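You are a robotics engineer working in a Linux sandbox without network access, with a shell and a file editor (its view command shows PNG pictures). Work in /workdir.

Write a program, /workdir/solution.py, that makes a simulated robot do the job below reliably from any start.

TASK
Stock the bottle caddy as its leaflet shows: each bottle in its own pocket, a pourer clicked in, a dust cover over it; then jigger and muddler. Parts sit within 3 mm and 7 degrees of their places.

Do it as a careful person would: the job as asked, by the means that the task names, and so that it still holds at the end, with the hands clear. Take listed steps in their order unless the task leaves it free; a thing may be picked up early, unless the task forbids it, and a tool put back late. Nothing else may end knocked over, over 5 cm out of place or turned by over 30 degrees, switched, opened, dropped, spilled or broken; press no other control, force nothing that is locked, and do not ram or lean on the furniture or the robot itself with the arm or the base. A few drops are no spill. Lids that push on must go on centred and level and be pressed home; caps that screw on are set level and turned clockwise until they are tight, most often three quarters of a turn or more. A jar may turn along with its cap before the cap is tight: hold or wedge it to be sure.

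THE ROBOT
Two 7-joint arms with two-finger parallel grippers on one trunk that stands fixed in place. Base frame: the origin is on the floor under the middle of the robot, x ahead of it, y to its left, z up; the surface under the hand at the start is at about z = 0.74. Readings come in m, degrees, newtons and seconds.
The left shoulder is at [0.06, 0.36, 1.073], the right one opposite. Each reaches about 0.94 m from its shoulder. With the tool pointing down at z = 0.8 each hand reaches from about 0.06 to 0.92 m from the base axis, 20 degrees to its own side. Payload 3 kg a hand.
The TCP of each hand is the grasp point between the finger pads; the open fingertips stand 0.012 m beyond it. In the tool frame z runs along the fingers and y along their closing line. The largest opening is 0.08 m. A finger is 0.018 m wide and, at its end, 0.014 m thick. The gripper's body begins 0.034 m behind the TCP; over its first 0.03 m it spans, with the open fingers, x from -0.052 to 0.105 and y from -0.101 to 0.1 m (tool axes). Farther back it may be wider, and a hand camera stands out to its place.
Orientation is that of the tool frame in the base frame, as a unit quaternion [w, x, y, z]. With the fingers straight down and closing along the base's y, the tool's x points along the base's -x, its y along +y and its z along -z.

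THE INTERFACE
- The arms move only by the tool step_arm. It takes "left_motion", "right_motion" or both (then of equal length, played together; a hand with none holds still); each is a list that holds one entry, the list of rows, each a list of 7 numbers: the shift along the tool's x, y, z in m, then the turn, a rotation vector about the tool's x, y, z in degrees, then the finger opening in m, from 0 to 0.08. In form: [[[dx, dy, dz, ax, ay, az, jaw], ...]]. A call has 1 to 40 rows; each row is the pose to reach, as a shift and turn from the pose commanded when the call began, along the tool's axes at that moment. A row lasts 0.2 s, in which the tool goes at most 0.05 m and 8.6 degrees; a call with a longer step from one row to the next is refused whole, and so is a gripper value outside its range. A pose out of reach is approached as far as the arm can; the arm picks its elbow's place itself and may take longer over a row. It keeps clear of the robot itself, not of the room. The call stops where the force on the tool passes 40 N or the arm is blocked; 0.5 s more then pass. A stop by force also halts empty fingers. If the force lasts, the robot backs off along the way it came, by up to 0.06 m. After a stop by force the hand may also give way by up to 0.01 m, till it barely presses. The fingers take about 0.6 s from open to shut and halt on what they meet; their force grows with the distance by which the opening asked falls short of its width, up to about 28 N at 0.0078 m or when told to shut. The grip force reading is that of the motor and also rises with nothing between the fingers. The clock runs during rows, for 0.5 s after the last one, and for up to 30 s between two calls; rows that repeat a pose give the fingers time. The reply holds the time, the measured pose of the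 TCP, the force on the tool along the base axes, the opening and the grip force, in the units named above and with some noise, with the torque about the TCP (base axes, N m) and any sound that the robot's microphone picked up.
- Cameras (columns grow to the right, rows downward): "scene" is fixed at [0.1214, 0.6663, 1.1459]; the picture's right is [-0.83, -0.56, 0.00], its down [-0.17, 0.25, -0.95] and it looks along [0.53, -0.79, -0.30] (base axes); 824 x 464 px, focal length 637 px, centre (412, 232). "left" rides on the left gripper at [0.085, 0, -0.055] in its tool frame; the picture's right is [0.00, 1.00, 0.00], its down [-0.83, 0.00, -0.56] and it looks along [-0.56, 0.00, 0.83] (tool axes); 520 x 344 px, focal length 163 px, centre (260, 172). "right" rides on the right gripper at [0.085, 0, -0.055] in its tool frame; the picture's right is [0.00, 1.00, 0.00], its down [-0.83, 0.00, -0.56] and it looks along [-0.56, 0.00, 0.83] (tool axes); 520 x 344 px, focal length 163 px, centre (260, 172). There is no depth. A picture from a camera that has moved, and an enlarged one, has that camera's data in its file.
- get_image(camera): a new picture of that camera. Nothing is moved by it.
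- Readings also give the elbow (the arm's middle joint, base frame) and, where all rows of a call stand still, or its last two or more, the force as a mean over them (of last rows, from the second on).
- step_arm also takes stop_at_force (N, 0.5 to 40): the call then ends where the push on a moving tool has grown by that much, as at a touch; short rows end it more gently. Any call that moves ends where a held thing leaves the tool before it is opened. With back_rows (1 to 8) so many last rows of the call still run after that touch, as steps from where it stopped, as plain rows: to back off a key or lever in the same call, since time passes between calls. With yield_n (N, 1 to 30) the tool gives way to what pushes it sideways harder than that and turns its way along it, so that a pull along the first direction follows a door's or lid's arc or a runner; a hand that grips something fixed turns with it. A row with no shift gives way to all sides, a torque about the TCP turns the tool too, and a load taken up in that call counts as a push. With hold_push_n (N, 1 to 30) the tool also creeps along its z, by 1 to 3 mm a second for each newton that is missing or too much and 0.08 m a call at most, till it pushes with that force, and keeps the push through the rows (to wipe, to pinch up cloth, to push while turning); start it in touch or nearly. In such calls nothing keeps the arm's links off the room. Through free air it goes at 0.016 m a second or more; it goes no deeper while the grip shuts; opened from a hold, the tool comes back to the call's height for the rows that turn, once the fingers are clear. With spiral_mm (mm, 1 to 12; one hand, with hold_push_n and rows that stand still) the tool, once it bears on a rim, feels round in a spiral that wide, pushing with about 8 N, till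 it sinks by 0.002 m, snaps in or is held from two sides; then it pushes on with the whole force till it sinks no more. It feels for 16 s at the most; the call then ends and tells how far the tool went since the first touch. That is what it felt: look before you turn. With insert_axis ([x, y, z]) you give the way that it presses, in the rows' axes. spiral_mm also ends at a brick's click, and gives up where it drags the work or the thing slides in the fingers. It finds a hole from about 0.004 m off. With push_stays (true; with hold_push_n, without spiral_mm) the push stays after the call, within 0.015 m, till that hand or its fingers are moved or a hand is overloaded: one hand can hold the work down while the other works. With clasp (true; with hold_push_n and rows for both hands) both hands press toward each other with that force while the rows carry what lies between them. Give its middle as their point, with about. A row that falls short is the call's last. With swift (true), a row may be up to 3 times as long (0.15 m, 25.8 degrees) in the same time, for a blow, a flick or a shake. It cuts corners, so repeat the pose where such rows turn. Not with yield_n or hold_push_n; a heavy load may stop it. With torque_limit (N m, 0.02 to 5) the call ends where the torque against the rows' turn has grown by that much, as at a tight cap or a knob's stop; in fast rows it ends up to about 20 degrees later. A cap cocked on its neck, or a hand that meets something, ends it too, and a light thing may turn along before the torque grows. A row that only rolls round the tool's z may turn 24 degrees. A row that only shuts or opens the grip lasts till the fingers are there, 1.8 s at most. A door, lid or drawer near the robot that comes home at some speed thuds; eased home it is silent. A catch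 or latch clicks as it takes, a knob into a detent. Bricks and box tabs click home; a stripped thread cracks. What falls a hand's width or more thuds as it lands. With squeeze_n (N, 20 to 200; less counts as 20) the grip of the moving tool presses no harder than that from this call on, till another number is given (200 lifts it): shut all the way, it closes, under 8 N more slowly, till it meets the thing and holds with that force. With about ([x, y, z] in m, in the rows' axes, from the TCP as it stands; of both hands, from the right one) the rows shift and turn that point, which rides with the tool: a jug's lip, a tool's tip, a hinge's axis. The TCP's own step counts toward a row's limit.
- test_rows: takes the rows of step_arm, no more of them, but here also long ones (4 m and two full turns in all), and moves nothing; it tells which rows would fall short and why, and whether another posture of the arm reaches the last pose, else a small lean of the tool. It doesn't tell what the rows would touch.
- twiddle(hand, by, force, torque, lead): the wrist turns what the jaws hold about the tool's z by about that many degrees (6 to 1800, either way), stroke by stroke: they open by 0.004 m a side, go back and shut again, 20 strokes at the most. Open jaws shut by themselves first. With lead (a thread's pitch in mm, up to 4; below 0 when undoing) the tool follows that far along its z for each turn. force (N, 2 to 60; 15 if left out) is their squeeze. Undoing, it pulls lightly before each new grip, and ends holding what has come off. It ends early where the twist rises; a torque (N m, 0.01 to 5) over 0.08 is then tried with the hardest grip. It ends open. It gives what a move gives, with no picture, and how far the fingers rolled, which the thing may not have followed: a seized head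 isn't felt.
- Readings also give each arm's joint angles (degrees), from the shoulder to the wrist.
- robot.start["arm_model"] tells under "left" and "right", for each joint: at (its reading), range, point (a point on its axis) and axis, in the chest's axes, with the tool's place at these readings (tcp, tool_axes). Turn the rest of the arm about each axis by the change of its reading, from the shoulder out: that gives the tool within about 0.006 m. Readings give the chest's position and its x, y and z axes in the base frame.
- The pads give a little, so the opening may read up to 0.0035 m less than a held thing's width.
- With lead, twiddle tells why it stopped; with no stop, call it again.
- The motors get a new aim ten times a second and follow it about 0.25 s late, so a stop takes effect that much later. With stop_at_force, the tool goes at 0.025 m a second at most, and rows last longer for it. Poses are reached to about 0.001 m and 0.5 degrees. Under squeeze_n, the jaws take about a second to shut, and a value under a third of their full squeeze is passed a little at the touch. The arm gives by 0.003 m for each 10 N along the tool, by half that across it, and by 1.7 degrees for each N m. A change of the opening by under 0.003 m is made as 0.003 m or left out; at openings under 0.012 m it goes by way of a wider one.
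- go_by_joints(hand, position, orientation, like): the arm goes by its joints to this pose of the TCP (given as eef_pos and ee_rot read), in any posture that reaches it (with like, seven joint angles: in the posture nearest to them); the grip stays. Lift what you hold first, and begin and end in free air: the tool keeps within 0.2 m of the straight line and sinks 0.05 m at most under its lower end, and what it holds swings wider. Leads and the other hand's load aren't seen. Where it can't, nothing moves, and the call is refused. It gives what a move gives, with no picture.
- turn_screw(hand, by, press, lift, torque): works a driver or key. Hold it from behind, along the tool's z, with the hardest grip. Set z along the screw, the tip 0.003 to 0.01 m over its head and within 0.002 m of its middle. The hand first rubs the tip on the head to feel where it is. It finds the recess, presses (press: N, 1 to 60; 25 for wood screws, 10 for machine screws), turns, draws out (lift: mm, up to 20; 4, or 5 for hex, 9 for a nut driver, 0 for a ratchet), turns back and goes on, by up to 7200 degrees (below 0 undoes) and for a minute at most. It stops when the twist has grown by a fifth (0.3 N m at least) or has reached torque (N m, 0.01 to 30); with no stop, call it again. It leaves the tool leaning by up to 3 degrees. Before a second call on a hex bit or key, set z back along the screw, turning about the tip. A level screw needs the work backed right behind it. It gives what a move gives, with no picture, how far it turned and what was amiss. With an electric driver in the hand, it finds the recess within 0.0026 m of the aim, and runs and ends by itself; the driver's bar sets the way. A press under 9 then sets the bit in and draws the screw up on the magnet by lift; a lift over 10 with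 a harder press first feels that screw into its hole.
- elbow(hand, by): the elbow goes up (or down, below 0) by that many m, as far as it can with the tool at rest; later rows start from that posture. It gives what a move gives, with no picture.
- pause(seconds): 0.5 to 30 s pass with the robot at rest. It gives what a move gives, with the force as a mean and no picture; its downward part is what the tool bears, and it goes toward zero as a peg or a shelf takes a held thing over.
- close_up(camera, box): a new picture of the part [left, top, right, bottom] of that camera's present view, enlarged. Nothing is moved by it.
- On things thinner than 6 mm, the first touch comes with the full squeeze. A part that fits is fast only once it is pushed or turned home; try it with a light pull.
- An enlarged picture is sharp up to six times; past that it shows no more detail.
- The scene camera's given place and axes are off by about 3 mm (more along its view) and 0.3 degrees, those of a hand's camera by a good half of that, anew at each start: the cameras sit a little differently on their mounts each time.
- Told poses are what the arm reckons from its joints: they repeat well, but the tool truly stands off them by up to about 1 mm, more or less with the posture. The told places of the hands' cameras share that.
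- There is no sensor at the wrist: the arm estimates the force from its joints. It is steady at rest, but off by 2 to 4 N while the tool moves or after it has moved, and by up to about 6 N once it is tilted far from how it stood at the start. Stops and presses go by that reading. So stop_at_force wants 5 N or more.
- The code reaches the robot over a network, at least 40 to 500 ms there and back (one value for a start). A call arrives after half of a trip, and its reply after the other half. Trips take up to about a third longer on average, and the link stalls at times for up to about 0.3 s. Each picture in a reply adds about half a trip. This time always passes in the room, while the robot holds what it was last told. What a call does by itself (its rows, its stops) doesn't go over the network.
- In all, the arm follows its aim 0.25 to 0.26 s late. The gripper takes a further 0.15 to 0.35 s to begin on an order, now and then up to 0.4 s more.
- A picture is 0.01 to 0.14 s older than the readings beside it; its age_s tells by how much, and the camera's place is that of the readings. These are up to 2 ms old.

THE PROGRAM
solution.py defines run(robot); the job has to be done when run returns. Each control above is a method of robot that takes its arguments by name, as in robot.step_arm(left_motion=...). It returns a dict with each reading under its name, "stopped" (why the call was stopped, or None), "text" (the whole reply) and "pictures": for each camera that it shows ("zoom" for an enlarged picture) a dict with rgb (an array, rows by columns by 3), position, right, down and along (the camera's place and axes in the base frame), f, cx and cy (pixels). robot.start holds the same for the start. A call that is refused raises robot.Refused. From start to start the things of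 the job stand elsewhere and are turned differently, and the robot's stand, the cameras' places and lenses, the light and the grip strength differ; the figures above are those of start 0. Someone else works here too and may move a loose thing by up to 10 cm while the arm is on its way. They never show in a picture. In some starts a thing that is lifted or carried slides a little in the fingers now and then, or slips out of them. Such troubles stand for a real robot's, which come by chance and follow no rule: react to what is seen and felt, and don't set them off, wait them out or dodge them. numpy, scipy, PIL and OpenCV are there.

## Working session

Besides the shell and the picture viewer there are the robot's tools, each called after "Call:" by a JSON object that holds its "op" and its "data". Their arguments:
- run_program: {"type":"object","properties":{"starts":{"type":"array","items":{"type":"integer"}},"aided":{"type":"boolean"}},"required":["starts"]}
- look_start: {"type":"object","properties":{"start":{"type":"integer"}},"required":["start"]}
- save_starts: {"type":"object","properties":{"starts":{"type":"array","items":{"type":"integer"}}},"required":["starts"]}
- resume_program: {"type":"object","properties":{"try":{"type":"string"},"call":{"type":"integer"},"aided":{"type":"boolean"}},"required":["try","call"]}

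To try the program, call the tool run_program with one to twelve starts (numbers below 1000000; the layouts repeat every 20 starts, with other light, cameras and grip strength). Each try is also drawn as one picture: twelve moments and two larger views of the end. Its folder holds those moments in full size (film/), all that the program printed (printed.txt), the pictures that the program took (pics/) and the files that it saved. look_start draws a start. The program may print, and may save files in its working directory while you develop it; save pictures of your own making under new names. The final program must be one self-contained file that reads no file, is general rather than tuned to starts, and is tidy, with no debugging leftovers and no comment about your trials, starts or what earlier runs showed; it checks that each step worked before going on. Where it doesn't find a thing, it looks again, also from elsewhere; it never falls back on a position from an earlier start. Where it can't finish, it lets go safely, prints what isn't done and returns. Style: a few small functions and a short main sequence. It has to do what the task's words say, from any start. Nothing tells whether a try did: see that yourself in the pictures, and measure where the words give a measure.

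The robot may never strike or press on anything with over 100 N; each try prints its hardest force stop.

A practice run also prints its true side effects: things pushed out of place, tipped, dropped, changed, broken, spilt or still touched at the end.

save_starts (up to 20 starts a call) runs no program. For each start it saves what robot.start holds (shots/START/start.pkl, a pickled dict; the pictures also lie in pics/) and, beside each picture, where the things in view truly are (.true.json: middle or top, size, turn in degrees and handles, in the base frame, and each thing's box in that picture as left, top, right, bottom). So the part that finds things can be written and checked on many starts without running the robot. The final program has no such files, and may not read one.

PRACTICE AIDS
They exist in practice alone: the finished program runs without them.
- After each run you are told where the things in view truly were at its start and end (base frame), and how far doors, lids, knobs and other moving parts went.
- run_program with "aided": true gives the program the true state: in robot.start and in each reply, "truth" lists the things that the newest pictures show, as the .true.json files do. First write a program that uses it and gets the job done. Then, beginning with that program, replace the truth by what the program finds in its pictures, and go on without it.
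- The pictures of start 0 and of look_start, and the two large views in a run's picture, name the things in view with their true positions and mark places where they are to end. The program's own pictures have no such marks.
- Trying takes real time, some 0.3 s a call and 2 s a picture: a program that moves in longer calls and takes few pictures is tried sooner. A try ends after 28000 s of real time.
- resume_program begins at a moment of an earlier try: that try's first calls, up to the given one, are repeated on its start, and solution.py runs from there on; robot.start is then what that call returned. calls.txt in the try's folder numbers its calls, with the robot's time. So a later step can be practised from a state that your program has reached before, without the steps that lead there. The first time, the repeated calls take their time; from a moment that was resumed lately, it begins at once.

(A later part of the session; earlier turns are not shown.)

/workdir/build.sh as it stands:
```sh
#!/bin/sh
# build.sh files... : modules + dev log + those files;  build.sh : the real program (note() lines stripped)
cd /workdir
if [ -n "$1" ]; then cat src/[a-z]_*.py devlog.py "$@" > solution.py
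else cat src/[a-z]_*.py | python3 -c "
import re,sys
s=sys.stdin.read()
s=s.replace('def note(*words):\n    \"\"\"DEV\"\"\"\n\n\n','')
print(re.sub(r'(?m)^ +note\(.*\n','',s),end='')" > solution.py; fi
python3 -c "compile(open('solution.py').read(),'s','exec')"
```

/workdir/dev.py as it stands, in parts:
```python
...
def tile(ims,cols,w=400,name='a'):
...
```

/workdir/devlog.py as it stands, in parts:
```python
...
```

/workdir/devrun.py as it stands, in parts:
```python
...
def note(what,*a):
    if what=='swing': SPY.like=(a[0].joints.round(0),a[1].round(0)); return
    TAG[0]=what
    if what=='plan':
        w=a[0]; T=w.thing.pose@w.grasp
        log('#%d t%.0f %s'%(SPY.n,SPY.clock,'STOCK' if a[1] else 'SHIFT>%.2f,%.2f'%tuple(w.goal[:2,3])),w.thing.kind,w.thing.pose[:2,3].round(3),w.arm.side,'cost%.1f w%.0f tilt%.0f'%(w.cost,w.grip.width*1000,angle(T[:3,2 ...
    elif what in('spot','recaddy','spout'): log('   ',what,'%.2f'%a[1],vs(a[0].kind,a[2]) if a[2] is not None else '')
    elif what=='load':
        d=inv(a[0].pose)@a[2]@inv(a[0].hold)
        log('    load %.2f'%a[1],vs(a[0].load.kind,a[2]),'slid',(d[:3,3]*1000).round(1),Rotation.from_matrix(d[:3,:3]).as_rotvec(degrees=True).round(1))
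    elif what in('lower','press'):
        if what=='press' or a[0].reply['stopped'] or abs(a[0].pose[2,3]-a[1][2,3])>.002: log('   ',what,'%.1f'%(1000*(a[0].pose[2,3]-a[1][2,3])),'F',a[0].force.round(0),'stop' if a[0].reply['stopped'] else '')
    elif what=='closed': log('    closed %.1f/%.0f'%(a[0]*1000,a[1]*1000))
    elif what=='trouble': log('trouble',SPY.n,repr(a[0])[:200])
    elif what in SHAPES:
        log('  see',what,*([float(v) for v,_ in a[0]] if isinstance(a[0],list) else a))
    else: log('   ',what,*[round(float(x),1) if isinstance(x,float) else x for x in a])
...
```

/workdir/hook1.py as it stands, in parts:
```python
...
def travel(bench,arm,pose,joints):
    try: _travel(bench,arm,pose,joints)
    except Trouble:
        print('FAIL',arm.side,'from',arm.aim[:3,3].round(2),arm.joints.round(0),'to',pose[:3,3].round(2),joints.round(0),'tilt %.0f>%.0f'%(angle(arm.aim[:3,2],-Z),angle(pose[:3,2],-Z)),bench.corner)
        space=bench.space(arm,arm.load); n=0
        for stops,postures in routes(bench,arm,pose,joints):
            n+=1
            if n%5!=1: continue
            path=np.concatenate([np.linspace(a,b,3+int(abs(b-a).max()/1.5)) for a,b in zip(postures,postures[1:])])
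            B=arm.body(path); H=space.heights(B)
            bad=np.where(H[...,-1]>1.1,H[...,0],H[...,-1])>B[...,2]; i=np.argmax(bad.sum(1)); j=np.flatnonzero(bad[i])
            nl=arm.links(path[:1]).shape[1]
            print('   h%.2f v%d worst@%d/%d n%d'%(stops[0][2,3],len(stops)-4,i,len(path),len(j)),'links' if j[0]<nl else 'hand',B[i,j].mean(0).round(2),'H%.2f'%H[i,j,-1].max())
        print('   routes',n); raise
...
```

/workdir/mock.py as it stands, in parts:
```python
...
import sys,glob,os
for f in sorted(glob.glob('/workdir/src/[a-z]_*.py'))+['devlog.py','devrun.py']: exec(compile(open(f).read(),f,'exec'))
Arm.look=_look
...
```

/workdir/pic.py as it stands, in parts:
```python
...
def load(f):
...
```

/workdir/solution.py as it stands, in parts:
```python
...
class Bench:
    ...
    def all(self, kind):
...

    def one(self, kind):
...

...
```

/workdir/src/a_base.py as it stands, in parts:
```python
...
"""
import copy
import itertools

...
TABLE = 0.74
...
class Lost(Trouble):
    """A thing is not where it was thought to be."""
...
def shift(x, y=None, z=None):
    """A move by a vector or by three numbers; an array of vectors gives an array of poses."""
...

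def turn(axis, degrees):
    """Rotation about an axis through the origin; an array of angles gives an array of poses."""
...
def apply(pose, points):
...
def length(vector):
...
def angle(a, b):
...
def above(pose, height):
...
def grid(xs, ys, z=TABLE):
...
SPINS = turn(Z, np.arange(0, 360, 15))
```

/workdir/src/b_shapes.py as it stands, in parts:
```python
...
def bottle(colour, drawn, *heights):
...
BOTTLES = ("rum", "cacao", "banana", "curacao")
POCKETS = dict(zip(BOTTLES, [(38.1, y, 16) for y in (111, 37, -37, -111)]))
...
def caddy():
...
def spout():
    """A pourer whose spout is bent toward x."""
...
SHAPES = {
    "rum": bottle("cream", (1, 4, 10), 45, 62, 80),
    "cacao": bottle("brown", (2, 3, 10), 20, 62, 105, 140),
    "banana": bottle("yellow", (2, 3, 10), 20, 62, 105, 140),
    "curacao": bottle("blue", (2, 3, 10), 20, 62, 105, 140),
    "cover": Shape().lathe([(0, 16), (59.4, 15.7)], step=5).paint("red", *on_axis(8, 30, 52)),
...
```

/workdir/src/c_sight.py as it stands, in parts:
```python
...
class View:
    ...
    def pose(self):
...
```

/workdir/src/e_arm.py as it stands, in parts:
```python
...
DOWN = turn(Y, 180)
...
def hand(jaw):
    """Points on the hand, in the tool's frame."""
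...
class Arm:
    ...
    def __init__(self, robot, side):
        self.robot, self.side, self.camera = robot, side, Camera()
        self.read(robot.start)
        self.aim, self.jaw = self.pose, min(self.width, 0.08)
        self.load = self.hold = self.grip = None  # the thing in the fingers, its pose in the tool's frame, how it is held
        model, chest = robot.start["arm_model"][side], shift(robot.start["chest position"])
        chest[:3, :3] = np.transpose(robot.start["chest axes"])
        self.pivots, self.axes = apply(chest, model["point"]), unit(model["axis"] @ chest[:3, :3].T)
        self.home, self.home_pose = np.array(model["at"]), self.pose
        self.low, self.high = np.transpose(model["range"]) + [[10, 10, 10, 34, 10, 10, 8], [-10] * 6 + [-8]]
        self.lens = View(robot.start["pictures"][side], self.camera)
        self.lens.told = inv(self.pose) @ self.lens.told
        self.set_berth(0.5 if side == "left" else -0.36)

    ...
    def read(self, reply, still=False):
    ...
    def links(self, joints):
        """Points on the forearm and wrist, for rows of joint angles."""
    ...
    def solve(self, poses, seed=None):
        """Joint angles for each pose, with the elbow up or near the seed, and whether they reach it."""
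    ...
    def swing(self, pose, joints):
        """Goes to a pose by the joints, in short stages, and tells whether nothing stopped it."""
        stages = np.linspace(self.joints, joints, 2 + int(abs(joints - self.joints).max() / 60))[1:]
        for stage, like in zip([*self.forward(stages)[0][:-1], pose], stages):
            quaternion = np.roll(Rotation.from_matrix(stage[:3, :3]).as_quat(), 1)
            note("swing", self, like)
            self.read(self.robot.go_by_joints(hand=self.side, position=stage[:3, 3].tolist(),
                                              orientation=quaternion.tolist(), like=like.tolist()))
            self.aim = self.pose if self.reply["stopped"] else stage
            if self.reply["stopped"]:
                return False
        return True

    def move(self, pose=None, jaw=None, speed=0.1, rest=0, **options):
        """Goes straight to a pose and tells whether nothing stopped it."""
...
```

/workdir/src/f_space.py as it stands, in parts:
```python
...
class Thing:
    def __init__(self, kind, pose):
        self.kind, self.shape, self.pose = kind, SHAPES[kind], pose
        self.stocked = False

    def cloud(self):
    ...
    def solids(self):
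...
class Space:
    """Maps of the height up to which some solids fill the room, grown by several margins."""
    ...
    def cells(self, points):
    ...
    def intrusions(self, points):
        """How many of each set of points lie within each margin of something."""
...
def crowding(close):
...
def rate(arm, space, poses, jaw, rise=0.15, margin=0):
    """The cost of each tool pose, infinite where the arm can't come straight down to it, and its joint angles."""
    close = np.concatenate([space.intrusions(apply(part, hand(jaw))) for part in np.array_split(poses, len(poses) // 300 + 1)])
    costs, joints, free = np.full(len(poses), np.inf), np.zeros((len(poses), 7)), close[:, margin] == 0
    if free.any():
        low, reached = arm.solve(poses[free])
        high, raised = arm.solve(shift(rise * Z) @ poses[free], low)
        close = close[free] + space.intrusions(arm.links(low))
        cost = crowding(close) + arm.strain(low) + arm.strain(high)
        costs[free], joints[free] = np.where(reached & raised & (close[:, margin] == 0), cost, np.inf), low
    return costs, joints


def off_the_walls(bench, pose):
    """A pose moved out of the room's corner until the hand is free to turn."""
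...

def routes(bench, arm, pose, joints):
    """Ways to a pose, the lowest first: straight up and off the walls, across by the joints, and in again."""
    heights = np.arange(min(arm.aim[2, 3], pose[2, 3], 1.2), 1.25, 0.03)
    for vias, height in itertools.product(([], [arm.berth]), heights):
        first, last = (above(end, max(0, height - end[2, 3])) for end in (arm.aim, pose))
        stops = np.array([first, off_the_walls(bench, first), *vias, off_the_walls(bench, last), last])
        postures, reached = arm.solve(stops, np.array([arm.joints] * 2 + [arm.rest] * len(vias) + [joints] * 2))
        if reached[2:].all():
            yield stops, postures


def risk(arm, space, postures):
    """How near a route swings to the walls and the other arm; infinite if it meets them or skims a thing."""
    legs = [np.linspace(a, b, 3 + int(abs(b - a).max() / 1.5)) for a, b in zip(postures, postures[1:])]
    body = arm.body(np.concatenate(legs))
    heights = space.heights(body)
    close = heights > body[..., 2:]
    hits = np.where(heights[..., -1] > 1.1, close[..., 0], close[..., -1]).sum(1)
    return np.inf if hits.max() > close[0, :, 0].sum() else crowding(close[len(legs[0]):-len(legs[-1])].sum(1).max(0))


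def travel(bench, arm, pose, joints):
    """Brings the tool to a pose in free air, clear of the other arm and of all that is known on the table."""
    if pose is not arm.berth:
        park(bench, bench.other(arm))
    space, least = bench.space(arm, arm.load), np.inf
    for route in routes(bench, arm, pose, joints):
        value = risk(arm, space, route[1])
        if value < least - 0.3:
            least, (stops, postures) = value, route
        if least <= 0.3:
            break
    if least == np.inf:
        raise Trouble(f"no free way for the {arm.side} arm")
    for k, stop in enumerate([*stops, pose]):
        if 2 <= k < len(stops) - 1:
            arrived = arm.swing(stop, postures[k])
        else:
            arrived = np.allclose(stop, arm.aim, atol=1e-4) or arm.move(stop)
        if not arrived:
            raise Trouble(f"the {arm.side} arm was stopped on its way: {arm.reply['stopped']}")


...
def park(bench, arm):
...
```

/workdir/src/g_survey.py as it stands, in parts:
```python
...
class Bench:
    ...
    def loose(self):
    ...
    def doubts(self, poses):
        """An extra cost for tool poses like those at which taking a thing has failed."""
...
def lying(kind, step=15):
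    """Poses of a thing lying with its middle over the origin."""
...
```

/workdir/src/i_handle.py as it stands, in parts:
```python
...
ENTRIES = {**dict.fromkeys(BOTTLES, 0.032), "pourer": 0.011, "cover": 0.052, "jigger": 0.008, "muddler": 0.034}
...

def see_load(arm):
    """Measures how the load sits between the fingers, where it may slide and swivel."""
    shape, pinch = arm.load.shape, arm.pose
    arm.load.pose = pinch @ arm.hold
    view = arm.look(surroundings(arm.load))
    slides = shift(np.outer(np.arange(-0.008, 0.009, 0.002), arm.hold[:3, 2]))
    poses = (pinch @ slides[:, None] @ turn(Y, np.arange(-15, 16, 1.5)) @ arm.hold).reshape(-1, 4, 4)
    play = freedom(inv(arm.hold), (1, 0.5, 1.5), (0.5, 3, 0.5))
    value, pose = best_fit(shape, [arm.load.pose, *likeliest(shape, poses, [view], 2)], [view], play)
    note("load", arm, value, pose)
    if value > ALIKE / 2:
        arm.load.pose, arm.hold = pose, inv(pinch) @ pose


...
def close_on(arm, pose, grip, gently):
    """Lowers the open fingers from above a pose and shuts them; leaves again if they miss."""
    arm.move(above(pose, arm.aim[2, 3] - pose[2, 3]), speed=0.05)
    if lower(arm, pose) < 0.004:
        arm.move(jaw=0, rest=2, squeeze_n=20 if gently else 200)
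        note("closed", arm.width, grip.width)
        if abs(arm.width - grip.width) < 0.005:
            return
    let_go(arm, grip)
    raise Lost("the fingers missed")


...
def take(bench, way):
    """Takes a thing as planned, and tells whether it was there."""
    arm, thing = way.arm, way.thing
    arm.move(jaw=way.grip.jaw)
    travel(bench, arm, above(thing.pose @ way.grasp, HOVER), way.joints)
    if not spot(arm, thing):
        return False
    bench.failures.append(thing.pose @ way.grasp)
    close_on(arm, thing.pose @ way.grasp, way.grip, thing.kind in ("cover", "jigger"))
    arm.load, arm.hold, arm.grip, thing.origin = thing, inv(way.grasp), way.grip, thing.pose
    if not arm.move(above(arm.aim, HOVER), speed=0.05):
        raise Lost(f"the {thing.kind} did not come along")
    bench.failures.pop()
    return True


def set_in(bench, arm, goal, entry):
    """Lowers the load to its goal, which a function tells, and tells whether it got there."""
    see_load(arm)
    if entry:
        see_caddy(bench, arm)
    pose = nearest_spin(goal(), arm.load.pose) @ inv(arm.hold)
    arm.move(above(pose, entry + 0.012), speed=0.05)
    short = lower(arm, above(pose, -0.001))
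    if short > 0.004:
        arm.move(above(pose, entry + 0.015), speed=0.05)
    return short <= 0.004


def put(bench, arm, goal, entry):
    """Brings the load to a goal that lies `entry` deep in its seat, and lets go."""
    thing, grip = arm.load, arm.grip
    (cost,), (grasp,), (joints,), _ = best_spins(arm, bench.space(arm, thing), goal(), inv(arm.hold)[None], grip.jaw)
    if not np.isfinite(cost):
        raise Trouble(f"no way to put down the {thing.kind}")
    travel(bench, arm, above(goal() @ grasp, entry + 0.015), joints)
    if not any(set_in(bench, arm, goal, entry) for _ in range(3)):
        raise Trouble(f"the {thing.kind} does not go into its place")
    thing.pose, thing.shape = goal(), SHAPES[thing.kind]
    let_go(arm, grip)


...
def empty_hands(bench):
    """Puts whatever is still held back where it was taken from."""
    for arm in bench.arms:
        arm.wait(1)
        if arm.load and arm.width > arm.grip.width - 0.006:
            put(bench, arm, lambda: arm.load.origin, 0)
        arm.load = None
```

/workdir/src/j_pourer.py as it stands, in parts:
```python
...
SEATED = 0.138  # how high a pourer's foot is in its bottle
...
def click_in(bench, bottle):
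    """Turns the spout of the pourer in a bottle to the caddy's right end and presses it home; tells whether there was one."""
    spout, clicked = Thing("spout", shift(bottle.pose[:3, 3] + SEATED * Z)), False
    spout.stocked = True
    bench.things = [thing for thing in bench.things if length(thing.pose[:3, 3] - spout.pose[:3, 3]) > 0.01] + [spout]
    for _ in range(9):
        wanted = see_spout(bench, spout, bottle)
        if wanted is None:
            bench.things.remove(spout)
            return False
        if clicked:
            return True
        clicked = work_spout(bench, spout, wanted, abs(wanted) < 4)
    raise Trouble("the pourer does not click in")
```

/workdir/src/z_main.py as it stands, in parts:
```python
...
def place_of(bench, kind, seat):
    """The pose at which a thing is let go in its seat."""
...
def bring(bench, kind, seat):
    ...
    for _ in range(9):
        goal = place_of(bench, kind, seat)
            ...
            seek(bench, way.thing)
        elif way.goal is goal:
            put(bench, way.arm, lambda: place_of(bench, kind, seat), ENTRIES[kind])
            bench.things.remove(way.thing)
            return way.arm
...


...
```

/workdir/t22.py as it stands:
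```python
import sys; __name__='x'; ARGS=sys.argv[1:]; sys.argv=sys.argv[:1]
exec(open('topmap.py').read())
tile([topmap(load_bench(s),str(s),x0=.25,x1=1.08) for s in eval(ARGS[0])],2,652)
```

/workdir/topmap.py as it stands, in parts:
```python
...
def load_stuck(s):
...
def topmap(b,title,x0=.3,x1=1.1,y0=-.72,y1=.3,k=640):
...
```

```bash
cd /workdir; cat > src/h_plan.py <<'E'

# ---------------------------------------------------------------- choosing an arm and a grip

class Grip:
    """Ways to hold a thing at one place: tool poses in its frame for several tilts from its axis (mm, degrees)."""

    def __init__(self, height, width, tilts, cost=0, play=14, lift=0, side=0, skew=0):
        tilts = np.unique([*tilts, *np.negative(tilts)])
        self.width, self.jaw, self.costs = width / 1000, (width + play) / 1000, cost + abs(tilts) / 40
        places = np.outer(np.sign(tilts), (lift, 0, 0)) + (0, side, height)
        self.poses = shift(places / 1000) @ turn(X, skew) @ turn(Y, tilts) @ DOWN


UPRIGHT, LEVEL, ACROSS = (0, 15, 30, 45), (60, 75, 90), (45, 60, 75, 90, 105, 120, 135)
GRIPS = {
    **dict.fromkeys(BOTTLES, [Grip(143, 25, UPRIGHT, play=22), Grip(145, 25, (45, 60), 3, play=22, lift=5), Grip(85, 48, LEVEL[1:], 3)]),
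    "cover": [Grip(45, 32, UPRIGHT + LEVEL), Grip(45, 32, UPRIGHT + LEVEL, 1, play=8), Grip(48, 32, (45, 60), 3, lift=5)],
    "jigger": [Grip(68, 42, UPRIGHT[:3]), Grip(66, 40, (45, 60), 3), Grip(30, 24, LEVEL, 3, play=26, lift=4)],
    "muddler": [Grip(122, 22, UPRIGHT), Grip(122, 22, (60,), 2), Grip(75, 18, LEVEL, 3, lift=4)],
    "pourer": [Grip(28, 25, (45, 60, 75), lift=4), Grip(28, 25, (45, 60, 75), 1, play=7, lift=4)],
}
ROUGH_GRIPS = [  # these serve only to move a lying pourer to a better place: by its collar, cork or spout, square or askew
    Grip(height, width, tilts, cost + extra, 8, lift, side * sign, skew * sign)
    for height, width, tilts, cost, side, skew in [
        (28, 25, ACROSS, 0, 0, 0), (11, 19, ACROSS[2:], 1, 0, 0), (48, 9, ACROSS[2:5], 7, 0, 0),
        (27, 29, ACROSS, 2, -1.5, 30), (14, 30, ACROSS, 4, 4, 30), (46, 32, ACROSS[:6], 8, -3.5, 30), (16, 39, ACROSS, 2, 5.5, 62)]
    for sign in ((-1, 1) if skew else (1,)) for lift, extra in ((4, 0), (6, 1.5), (9.5, 6))
]
DETOUR = 6  # the cost of handling a thing once more

# One arm takes a thing with a grasp and brings it to a goal, once the blockers are out of the way.
Plan = collections.namedtuple("Plan", "cost arm thing grip grasp joints blockers goal")


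def cheapest(plans):
    return min(filter(None, plans), key=lambda way: way.cost, default=None)


def best_spins(arm, space, frame, grasps, jaw, hurdles=()):
    """For each grasp of a thing at a pose the best turn about its axis: cost, grasp, joint angles, hurdles met."""
    turned = (SPINS @ grasps[:, None]).reshape(-1, 4, 4)
    costs, joints = rate(arm, space, frame @ turned, jaw)
    usable, met = np.isfinite(costs), np.zeros((len(turned), len(hurdles)), bool)
    points = np.concatenate([apply(frame @ turned[usable], hand(jaw)), arm.links(joints[usable])], 1)
    for k, hurdle in enumerate(hurdles):
        close = hurdle.intrusions(points)
        met[usable, k] = close[:, 1] > 0
        costs[usable] += np.where(close[:, 1], DETOUR, np.minimum(crowding(close), DETOUR / 2))
    best = costs.reshape(len(grasps), -1).argmin(1) + len(SPINS) * np.arange(len(grasps))
    return costs[best], turned[best], joints[best], met[best]


def picks(bench, thing, pose, grips):
    """The ways to take a thing that rests at a pose, the best first."""
    near = [other for other in bench.loose() if other is not thing and length(other.pose[:3, 3] - pose[:3, 3]) < 0.25]
    hurdles, ways = [Space(other.solids()) for other in near], []
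    for arm in bench.arms:
        space = bench.space(arm, thing, *near)
        for grip in grips:
            costs, grasps, joints, met = best_spins(arm, space, pose, grip.poses, grip.jaw, hurdles)
            costs += grip.costs + bench.doubts(pose @ grasps)
            ways += [Plan(costs[k], arm, thing, grip, grasps[k], joints[k], list(itertools.compress(near, met[k])), None)
                     for k in np.flatnonzero(np.isfinite(costs))]
    return sorted(ways, key=lambda way: way.cost)


def any_picks(bench, thing):
    return picks(bench, thing, thing.pose, ROUGH_GRIPS if thing.kind == "pourer" else GRIPS[thing.kind])


def plan(bench, ways, goal):
    """The best of these ways to take a thing that also brings it to a goal, if there is one."""
    best, spaces = None, {arm: bench.space(arm, ways[0].thing) for arm in {way.arm for way in ways}}
    for way in itertools.takewhile(lambda way: not best or way.cost < best.cost, ways):
        cost = way.cost + best_spins(way.arm, spaces[way.arm], goal, way.grasp[None], way.grip.jaw)[0][0]
        if np.isfinite(cost):
            best = cheapest([best, way._replace(cost=cost, goal=goal)])
    return best


def free_places(bench, thing):
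    """Bare places on the table, the roomiest first, away from the pourers that are still to be taken."""
    caddy, (front, right) = bench.one("caddy").pose[:3, 3], bench.one("table").pose[:2, 3]
    places = grid(np.arange(front + 0.06, caddy[0] + 0.05, 0.02), right + np.arange(0.12, 0.71, 0.02)).reshape(-1, 3)
    space, others = bench.space(None, thing), [other for other in bench.loose() if other.kind == "pourer" and other is not thing]
    room = cv2.distanceTransform(np.uint8(space.levels[..., 0] <= TABLE), cv2.DIST_L2, 5)[tuple(space.cells(places).T[::-1])] * space.CELL
    value = np.minimum(room, 0.12) - 0.03 * length(places - thing.pose[:3, 3])
    for other in others:
        value -= np.maximum(0, 0.16 - length(places - other.pose[:3, 3]))
    value[(room < 0.045) | (length(places - thing.pose[:3, 3]) < 0.05)] = -np.inf
    while np.isfinite(value.max()):
        best = places[np.argmax(value)]
        yield best
        value[length(places - best) < 0.07] = -np.inf


def detour(bench, thing, goal):
    """A way to put a thing down elsewhere, so that it can go on to the goal from there (None: just out of the way)."""
    ways, attitudes = any_picks(bench, thing), lying(thing.kind, 45) if thing.kind == "pourer" else np.eye(4)[None]
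    for place in itertools.islice(free_places(bench, thing), 8 if ways else 0):
        stops = [(0, stop) for stop in shift(place) @ attitudes]
        if goal is not None:
            onward = [(plan(bench, picks(bench, thing, stop, GRIPS[thing.kind][:1]), goal), stop) for _, stop in stops]
            stops = sorted([(way.cost, stop) for way, stop in onward if way and not way.blockers], key=lambda pair: pair[0])
        options = [(way._replace(cost=way.cost + cost + DETOUR / 2)) for cost, stop in stops for way in [plan(bench, ways, stop)] if way]
        if options:
            return cheapest(options)


def first_move(bench, things, goal, depth=3):
    """What to do first so that one of these things gets to the goal (None: just out of the way)."""
    way = None if goal is None else cheapest(plan(bench, picks(bench, thing, thing.pose, GRIPS[thing.kind]), goal) for thing in things)
    if way is None or way.blockers:
        way = cheapest([way, *(detour(bench, thing, goal) for thing in things)])
    if way is None and goal is not None:
        return first_move(bench, things, None, depth)
    if way is None or way.blockers and not depth:
        raise Lost(f"no way to take the {things[0].kind}")
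    return first_move(bench, way.blockers, None, depth - 1) if way.blockers else way


def hemmed_in(bench):
    """The small things that will be much harder to take once the bottles stand in the caddy."""
    pockets, later = apply(bench.one("caddy").pose, np.divide([*POCKETS.values()], 1000)), copy.copy(bench)
    later.things = bench.things + [Thing(kind, shift(pocket + height * Z), stocked=True)
                                   for pocket in pockets for kind, height in (("rum", 0), ("cover", 0.16))]
    things = [thing for thing in bench.loose() if thing.kind not in BOTTLES and length(pockets - thing.pose[:3, 3]).min() < 0.15]
    costs = [[min((way.cost for way in any_picks(state, thing)), default=np.inf) for state in (bench, later)] for thing in things]
    return [thing for thing, (now, then) in zip(things, costs) if then > now + DETOUR / 2]


def next_move(bench, kind, goal):
    things = [thing for thing in bench.loose() if thing.kind == kind]
    if not things:
        raise Lost(f"no {kind} is to be seen")
    hemmed = hemmed_in(bench) if kind == BOTTLES[0] else []
    return first_move(bench, hemmed, None) if hemmed else first_move(bench, things, goal)

E
python3 - <<'E'
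import re
def sub(p,a,b):
    s=open(p).read(); assert a in s,(p,a); open(p,'w').write(s.replace(a,b))
sub('src/a_base.py','import copy\n','import collections\nimport copy\n')
sub('src/f_space.py','''    def __init__(self, kind, pose):
        self.kind, self.shape, self.pose = kind, SHAPES[kind], pose
        self.stocked = False
''','''    def __init__(self, kind, pose, stocked=False):
        self.kind, self.shape, self.pose, self.stocked = kind, SHAPES[kind], pose, stocked
''')
sub('src/f_space.py','''    close = np.concatenate([space.intrusions(apply(part, hand(jaw))) for part in np.array_split(poses, len(poses) // 300 + 1)])
    costs, joints, free = np.full(len(poses), np.inf), np.zeros((len(poses), 7)), close[:, margin] == 0
    if free.any():
        low, reached = arm.solve(poses[free])
        high, raised = arm.solve(shift(rise * Z) @ poses[free], low)
        close = close[free] + space.intrusions(arm.links(low))
''','''    costs, joints, free = np.full(len(poses), np.inf), np.zeros((len(poses), 7)), np.arange(len(poses))
    for points in (hand(jaw)[::23], hand(jaw)):
        close = space.intrusions(apply(poses[free], points))
        free, close = free[close[:, margin] == 0], close[close[:, margin] == 0]
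    if len(free):
        low, reached = arm.solve(poses[free])
        high, raised = arm.solve(shift(rise * Z) @ poses[free], low)
        close = close + space.intrusions(arm.links(low))
''')
sub('src/e_arm.py','[[10, 10, 10, 34, 10, 10, 8]','[[10, 10, 10, 28, 10, 10, 8]')
sub('src/j_pourer.py','''    spout, clicked = Thing("spout", shift(bottle.pose[:3, 3] + SEATED * Z)), False
    spout.stocked = True
''','''    spout, clicked = Thing("spout", shift(bottle.pose[:3, 3] + SEATED * Z), stocked=True), False
''')
sub('src/i_handle.py','if abs(arm.width - grip.width) < 0.005:','if (0.004 if grip in ROUGH_GRIPS else grip.width - 0.005) < arm.width < grip.width + 0.005:')
sub('src/i_handle.py','''    see_load(arm)
    if entry:''','''    rough = arm.grip in ROUGH_GRIPS
    if not rough:
        see_load(arm)
    if entry:''')
sub('src/i_handle.py','''    if short > 0.004:
        arm.move(above(pose, entry + 0.015), speed=0.05)
    return short <= 0.004
''','''    if short < 0.004 or rough:
        return True
    arm.move(above(pose, entry + 0.015), speed=0.05)
    return False
''')
sub('src/i_handle.py','''    bench.failures.pop()
    return True''','''    return True''')
sub('src/i_handle.py','''    thing.pose, thing.shape = goal(), SHAPES[thing.kind]
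''','''    thing.pose, thing.shape = goal(), SHAPES[thing.kind]
''')
sub('src/i_handle.py','arm.width > arm.grip.width - 0.006','arm.width > 0.004')
sub('src/z_main.py','''        elif way.goal is goal:
            put(bench, way.arm, lambda: place_of(bench, kind, seat), ENTRIES[kind])
''','''        elif way.goal is goal:
            put(bench, way.arm, lambda: place_of(bench, kind, seat), ENTRIES[kind])
''')
sub('devrun.py',"'cost%.1f w%.0f tilt%.0f'%(w.cost,w.grip.width*1000,angle(T[:3,2],-Z)))","'cost%.1f w%.0f%s tilt%.0f'%(w.cost,w.grip.width*1000,['','+','++'][ROUGH_GRIPS.index(w.grip)%3] if w.grip in ROUGH_GRIPS else '',angle(T[:3,2],-Z)))")
E
export OMP_NUM_THREADS=1 OPENBLAS_NUM_THREADS=1; rm v/stuck*
(HOOK=hook1.py timeout 570 python3 mock.py "[1,6,7,8]" > o1.txt 2>&1 &
HOOK=hook1.py timeout 570 python3 mock.py "[12,14,15,19]" > o2.txt 2>&1; wait); cat o1.txt o2.txt
```

```text
  slow 1 pourer 34
1  ruL1 caR0 baR0 cuR0 poR4,r30 SHORT right [ 0.831 -0.049  1.08 ] [ 12.  69.  22.  34.   7.  87. -71.],r45 poR5,r45 SHORT right [ 0.832 -0.128  1.079] [-12.  74.  74.  34. -24.  85. -77.],r30,r30 (mudw22)R3 (pouw25++)R17 SHORT right [0.74  0.064 0.774] [  37.   88.  -11.   34.   -1.   88. -144.] SHORT right [0.74  0.064 0.761] [  36.   89.  -10.   34.   -2.   89. -144.] SHORT right [0.74  0.064 0.761] [  36.   89.  -10.   34.   -2.   89. -144.] SHORT right [0.74  0.064 0.806] [  36.   89.  -11.   34.   -1.   93. -145.] poR4 SHORT right [0.74  0.064 0.806] [  36.   89.  -11.   34.   -1.   93. -145.] SHORT right [0.74  0.064 0.892] [  41.   64.  -13.   39.    1.   87. -146.],r0,r15 (pouw19++)R18 SHORT right [ 0.918 -0.419  1.077] [  -5.   45.    2.   63.   -5.   39. -202.] (pouw25)L9 poR4,r0,r0 coR1 coR1 coR1 coR1 jiR0 muR0 END calls 669 clock 0.0 real 127
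6  ruR0 caR0 baR0 cuR0 (pouw29)R10 poL2,r0,r0 (pouw39+)R12 poR2,l0,r0 (pouw39+)R15 poR2,r0,r0 (covw32)R4 (pouw25)R11 poR2,r0,r0 coL0 coR0 coL0 coL1 jiL0 muR0 END calls 639 clock 0.0 real 94
7  ruL0 caR0 baR0 cuL7 poR3,r15,l15 (pouw25)R9 poL2,r0,r0 trouble 278 Lost('no way to take the pourer')
8  ruL6 caR0 baR0 cuR0 poR2,r30 SHORT right [ 0.84  -0.053  1.05 ] [ 39.  64. -37.  34.   5.  77.  68.],r45,r45 (pouw19)R10 poR2,r45 SHORT right [ 0.841 -0.132  1.079] [-12.  74.  76.  34. -27.  83. -74.],r30,r30 (pouw39)R12 poR2,r15,r15 SHORT right [ 0.841 -0.201  0.99 ] [ 17.  64.  -7.  34.  -9.  86. -87.] SHORT right [ 0.841 -0.201  1.05 ] [ 20.  59. -15.  34.  -2.  92. -89.],r45,r30 (mudw22)R3 (pouw29)R12 poR3,r0,r15 coR1 coR1 coR1 coR3 jiR0 muR0 END calls 727 clock 0.0 real 88
12  (covw32)R3 (pouw32)R17 ruL0 caR0 baL0 cuR0 poR2,r0,r0 poR4,r15,r0 (pouw39)L10 poR2,r0,r0 (pouw29)R11 poR2,r15,r0 coL0 coR0 coR0 coR1 jiR0 muR0 END calls 621 clock 0.0 real 83
14  (pouw29+)R11 ruR0 caL0 baR0 cuR0 poR3,r0,r0 poR3,r0,r0 (pouw29)R15 poR2,r0,r0 (mudw22)R4 (pouw39+)R13 poR2,r0,r0 coL0 coL1 coL1 coR2 jiL0 muR2 SHORT right [ 0.448 -0.335  0.927] [ -1. -16.   5. 164. -21.  20.  53.] SHORT right [ 0.448 -0.335  0.924] [ -1. -15.   4. 164. -22.  19.  53.] SHORT right [ 0.448 -0.335  0.922] [ -2. -15.   6. 164. -21.  19.  53.] SHORT right [ 0.448 -0.335  0.952] [  1. -20.   4. 164. -17.  25.  49.] END calls 646 clock 0.0 real 59
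15  ruL0 caR0 baR0 cuR0 poL5 SHORT left [ 0.435 -0.238  1.192] [ 64.  45.  -4.  34. -11. 108. -69.],r15,r0 (pouw29)R12 poR2,r0,r0 (mudw22)R3 (pouw39)R11 poR2,r0,r0 (pouw39++)R16 poR2,r0,r0 coR0 coL1 coL1 coR1 jiL0 muL0 END calls 613 clock 0.0 real 84
  slow 19 pourer 25
19  ruL0 caR0 baR0 cuL0 (pouw39)R9 poR2,l15,r0 (pouw39)R10 poL3,l15,r0 (pouw32)R16 poR2,r0,r0 (pouw39++)R18 poR2,r0 coR0 coR0 coL1 coL1 jiL0 muR0 END calls 606 clock 0.0 real 92
```

```bash
cd /workdir; python3 - <<'E'
def sub(p,a,b):
    s=open(p).read(); assert a in s,(p,a); open(p,'w').write(s.replace(a,b))
p='src/f_space.py'; s=open(p).read()
a=s.index('def routes('); b=s.index('def risk(')
s=s[:a]+'''def climbs(bench, arm, pose, joints, heights):
    """For each height the stops straight above a pose and off the walls, as high as the arm gets, with their joint angles."""
    stops = [(pose, joints)] * 2
    for height in heights:
        top = above(pose, max(0, height - pose[2, 3]))
        poses = np.array([top, off_the_walls(bench, top)])
        postures, reached = arm.solve(poses, stops[0][1])
        stops = list(zip(poses, postures)) if reached.all() else stops
        yield stops


def routes(bench, arm, pose, joints):
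    """Ways to a pose, the lowest first: straight up and off the walls, across by the joints, and in again."""
    heights = np.arange(min(arm.aim[2, 3], pose[2, 3], 1.2), 1.25, 0.03)
    for vias in ([], [(arm.berth, arm.rest)]):
        for up, down in zip(climbs(bench, arm, arm.aim, arm.joints, heights), climbs(bench, arm, pose, joints, heights)):
            yield list(zip(*up, *vias, *down[::-1]))


'''+s[b:]
open(p,'w').write(s)
sub('src/i_handle.py','''    rough = arm.grip in ROUGH_GRIPS
''','''    rough, arm.load.pose = arm.grip in ROUGH_GRIPS, arm.pose @ arm.hold
''')
sub('src/i_handle.py','''    arm.load.pose = pinch @ arm.hold
    view''','''    view''')
E
cat > t25.py <<'E'
import sys; __name__='x'; ARGS=sys.argv[1:]; sys.argv=sys.argv[:1]
exec(open('topmap.py').read())
b,kind,goal=load_stuck(int(ARGS[0]))
for t in b.loose():
    w=any_picks(b,t)[:4]
    print(t.kind,t.pose[:3,3].round(3),[(round(x.cost,1),x.arm.side[0],int(x.grip.width*1000),[(k.kind,k.pose[:2,3].round(2).tolist()) for k in x.blockers]) for x in w])
print([p.round(2) for p in itertools.islice(free_places(b,b.loose()[0]),8)])
tile([topmap(b,ARGS[0])],1,652)
E
python3 t25.py 7 | sed 's/np.float64//g'
```

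```text
cover [ 0.616 -0.469  0.74 ] [((0.4), 'r', 32, []), ((0.4), 'r', 32, []), ((0.9), 'r', 32, []), ((1.1), 'r', 32, [])]
cover [ 0.519 -0.345  0.74 ] [((0.1), 'r', 32, []), ((0.4), 'r', 32, []), ((0.4), 'r', 32, []), ((0.8), 'r', 32, [])]
cover [ 0.622 -0.034  0.74 ] [((0.0), 'r', 32, []), ((0.0), 'l', 32, []), ((0.4), 'r', 32, []), ((0.4), 'r', 32, [])]
cover [ 0.513 -0.276  0.74 ] [((0.2), 'l', 32, []), ((0.2), 'r', 32, []), ((0.4), 'l', 32, []), ((0.4), 'l', 32, [])]
jigger [ 0.602 -0.267  0.74 ] [((0.0), 'r', 42, []), ((0.4), 'r', 42, []), ((0.4), 'r', 42, []), ((0.4), 'l', 42, [])]
muddler [ 0.761 -0.372  0.75 ] [((0.0), 'r', 22, []), ((0.4), 'r', 22, []), ((0.4), 'r', 22, []), ((0.8), 'r', 22, [])]
pourer [ 0.798 -0.459  0.753] [((13.6), 'r', 29, [('pourer', [0.86, -0.47])]), ((14.7), 'r', 30, [('pourer', [0.86, -0.47])]), ((15.1), 'r', 29, [('pourer', [0.86, -0.47])]), ((16.2), 'r', 30, [('pourer', [0.86, -0.47])])]
pourer [ 0.857 -0.468  0.753] [((10.9), 'r', 39, [('pourer', [0.8, -0.46])]), ((11.1), 'r', 39, [('pourer', [0.8, -0.46])]), ((12.1), 'r', 39, [('pourer', [0.8, -0.46])]), ((12.4), 'r', 39, [('pourer', [0.8, -0.46])])]
[array([0.56, 0.13, 0.74]), array([0.62, 0.17, 0.74]), array([0.7 , 0.17, 0.74]), array([ 0.56, -0.15,  0.74]), array([0.78, 0.17, 0.74]), array([0.56, 0.05, 0.74]), array([ 0.56, -0.41,  0.74]), array([ 0.62, -0.19,  0.74])]
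```

```bash
cd /workdir; python3 - <<'E'
def sub(p,a,b):
    s=open(p).read(); assert a in s,(p,a); open(p,'w').write(s.replace(a,b))
sub('src/h_plan.py','np.where(close[:, 1], DETOUR, np.minimum(crowding(close), DETOUR / 2))','np.where(close[:, 1], DETOUR + np.minimum(close[:, 0], 3), np.minimum(crowding(close), DETOUR / 2))')
sub('src/h_plan.py','''    if way is None or way.blockers and not depth:
        raise Lost(f"no way to take the {things[0].kind}")
    return first_move(bench, way.blockers, None, depth - 1) if way.blockers else way
''','''    if way and way.blockers and depth:
        return first_move(bench, way.blockers, None, depth - 1)
    if way is None or any(blocker.kind != "pourer" for blocker in way.blockers):  # pourers that bar each other may be nudged
        raise Lost(f"no way to take the {things[0].kind}")
    return way
''')
sub('src/h_plan.py','DETOUR / 2]\n','DETOUR / 2]\n')
sub('src/h_plan.py','[(way._replace(cost=way.cost + cost + DETOUR / 2)) for','[way._replace(cost=way.cost + cost + DETOUR / 2) for')
E
export OMP_NUM_THREADS=1 OPENBLAS_NUM_THREADS=1
(HOOK=hook1.py timeout 300 python3 mock.py "[7]" > o1.txt 2>&1 &
HOOK=hook1.py timeout 300 python3 mock.py "[1]" > o2.txt 2>&1; wait); cat o1.txt o2.txt; ./build.sh devrun.py
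```

```text
FAIL right from [ 0.78 -0.06  1.01] [24. 33. -2. 92. -7. 26. 13.] to [ 0.78 -0.46  0.8 ] [ -8.  57.  -1.  77.   1.  46. 109.] tilt 30>0 [ 1.0512 -0.5492]
   h1.01 v0 worst@54/72 n305 hand [ 0.76 -0.37  0.85] H0.90
   h1.01 v0 worst@54/72 n305 hand [ 0.76 -0.37  0.85] H0.90
   h1.10 v0 worst@54/73 n235 hand [ 0.77 -0.37  0.87] H0.90
   h1.01 v1 worst@148/152 n109 hand [ 0.79 -0.47  0.76] H0.78
   h1.01 v1 worst@148/152 n109 hand [ 0.79 -0.47  0.76] H0.78
   h1.10 v1 worst@144/148 n109 hand [ 0.79 -0.47  0.76] H0.78
   routes 30
7  ruL0 caR0 baR0 cuL7 poR3,l15,l15 (pouw25)R9 poL2,r0,r0 (pouw30)R17 trouble 280 Trouble('no free way for the right arm')
FAIL right from [ 0.83 -0.05  0.99] [ 14.  63.   7.  36.  24.  74. -80.] to [ 0.83 -0.05  1.01] [ 14.  51.   5.  56.  25.  58. -68.] tilt 30>30 [ 1.101  -0.5989]
   h0.99 v0 worst@0/22 n23 hand [ 0.83 -0.05  0.98] H0.99
   h0.99 v0 worst@0/20 n23 hand [ 0.83 -0.05  0.98] H0.99
   h0.99 v1 worst@0/166 n23 hand [ 0.83 -0.05  0.98] H0.99
   h0.99 v1 worst@0/169 n23 hand [ 0.83 -0.05  0.98] H0.99
   routes 18
1  ruL1 caR0 baR0 cuR0 poR4,r30 trouble 143 Trouble('no free way for the right arm')
```

```bash
cd /workdir; python3 - <<'E'
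p='src/f_space.py'; s=open(p).read()
a=s.index('def climbs('); b=s.index('def routes(')
s=s[:a]+'''def climbs(bench, arm, pose, joints, heights):
    """For each height the stops straight above a pose and off the walls, as far as the arm gets, with their joint angles."""
    top = pose, joints
    for height in heights:
        wanted = above(pose, max(0, height - pose[2, 3]))
        poses = np.array([wanted, off_the_walls(bench, wanted)])
        postures, reached = arm.solve(poses, top[1])
        top = (poses[0], postures[0]) if reached[0] else top
        yield top, (poses[1], postures[1]) if reached.all() else top


'''+s[b:]
a=s.index('def risk('); b=s.index('def travel(')
s=s[:a]+'''def risk(arm, space, postures):
    """How closely a route skims the things, or swings by the walls and the other arm; infinite if it meets any."""
    legs = [np.linspace(a, b, 3 + int(abs(b - a).max() / 1.5)) for a, b in zip(postures, postures[1:])]
    body = arm.body(np.concatenate(legs))
    heights = space.heights(body)
    close, tall = heights > body[..., 2:], heights > 1.1
    if close[..., 0].sum(1).max() > close[0, :, 0].sum():
        return np.inf
    return 4 * crowding((close & ~tall).sum(1).max(0)) + crowding((close & tall).sum(1)[len(legs[0]):-len(legs[-1])].max(0))


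'''+s[b:]
open(p,'w').write(s)
E
sed -i 's/bad=np.where(H\[...,-1\]>1.1,H\[...,0\],H\[...,-1\])>B/bad=H[...,0]>B/' hook1.py
cat >> hook1.py <<'E'
_risk=risk; RISKS=[]
def risk(*a): RISKS.append(_risk(*a)); return RISKS[-1]
_tr2=travel
def travel(bench,arm,pose,joints):
    if pose is not arm.berth: park(bench,bench.other(arm))
    RISKS.clear(); _tr2(bench,arm,pose,joints)
    if min(RISKS)>.6: print('  risk',N,'%.1f'%min(RISKS),arm.side,pose[:3,3].round(2))
E
export OMP_NUM_THREADS=1 OPENBLAS_NUM_THREADS=1
(HOOK=hook1.py timeout 400 python3 mock.py "[7,8]" > o1.txt 2>&1 &
HOOK=hook1.py timeout 400 python3 mock.py "[1,14]" > o2.txt 2>&1; wait); cat o1.txt o2.txt | sed 's/  */ /g'; ./build.sh devrun.py
```

```text
7 ruL0 caR0 baR0 cuL7 poR3,l15,l15 (pouw25)R9 poL2,r0,r0 (pouw30)R17 poL2,r0,r0 (pouw39)R10 poR2,r0,r0 coL1 coR1 coR1 coR1 jiR0 muR0 END calls 617 clock 0.0 real 79
 risk 8 8.9 right [ 0.84 -0.2 1.01]
8 ruL6 caR0 baR0 cuR0 poR2,r45,r45 (pouw19)R10 poR2,r45,r30 (pouw39)R12 poR2,r15 SHORT right [ 0.841 -0.201 0.99 ] [ 22. 65. -23. 34. 5. 86. -90.],r45,r30 (mudw22)R3 (pouw29)R12 poR3,r0,r15 coR1 coR1 coR1 coR3 jiR0 muR0 END calls 666 clock 0.0 real 84
 risk 1 3.4 right [ 0.83 -0.05 1.01]
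 slow 1 pourer 31
1 ruL1 caR0 baR0 cuR0 poR4,r30,r45 poR5,r45,r30,r30 (mudw22)R3 (pouw25++)R17 poR4,r0,r15 (pouw19++)R18 (pouw25)L9 poR4,r0,r0 coR1 coR1 coR1 coR1 jiR0 muR0 END calls 664 clock 0.0 real 126
14 (pouw29+)R11 ruR0 caL0 baR0 cuR0 poR3,r0,r0 poR3,l0,r0 (pouw29)R15 poR2,r0,r0 (mudw22)R4 (pouw39+)R13 poR2,r0,r0 coL0 coL1 coL1 coR2 jiL0 muR2 SHORT right [ 0.448 -0.335 0.927] [ -1. -16. 5. 164. -21. 20. 53.] SHORT right [ 0.448 -0.335 0.924] [ -1. -15. 4. 164. -22. 19. 53.] SHORT right [ 0.448 -0.335 0.922] [ -2. -15. 6. 164. -21. 19. 53.] END calls 649 clock 0.0 real 59
```

```bash
cd /workdir; df -h . | tail -1; du -sh runs; du -sh runs/021_start9
```

```text
/dev/vda        252G  2.7G   79G   4% /
1.3G	runs
101M	runs/021_start9
```

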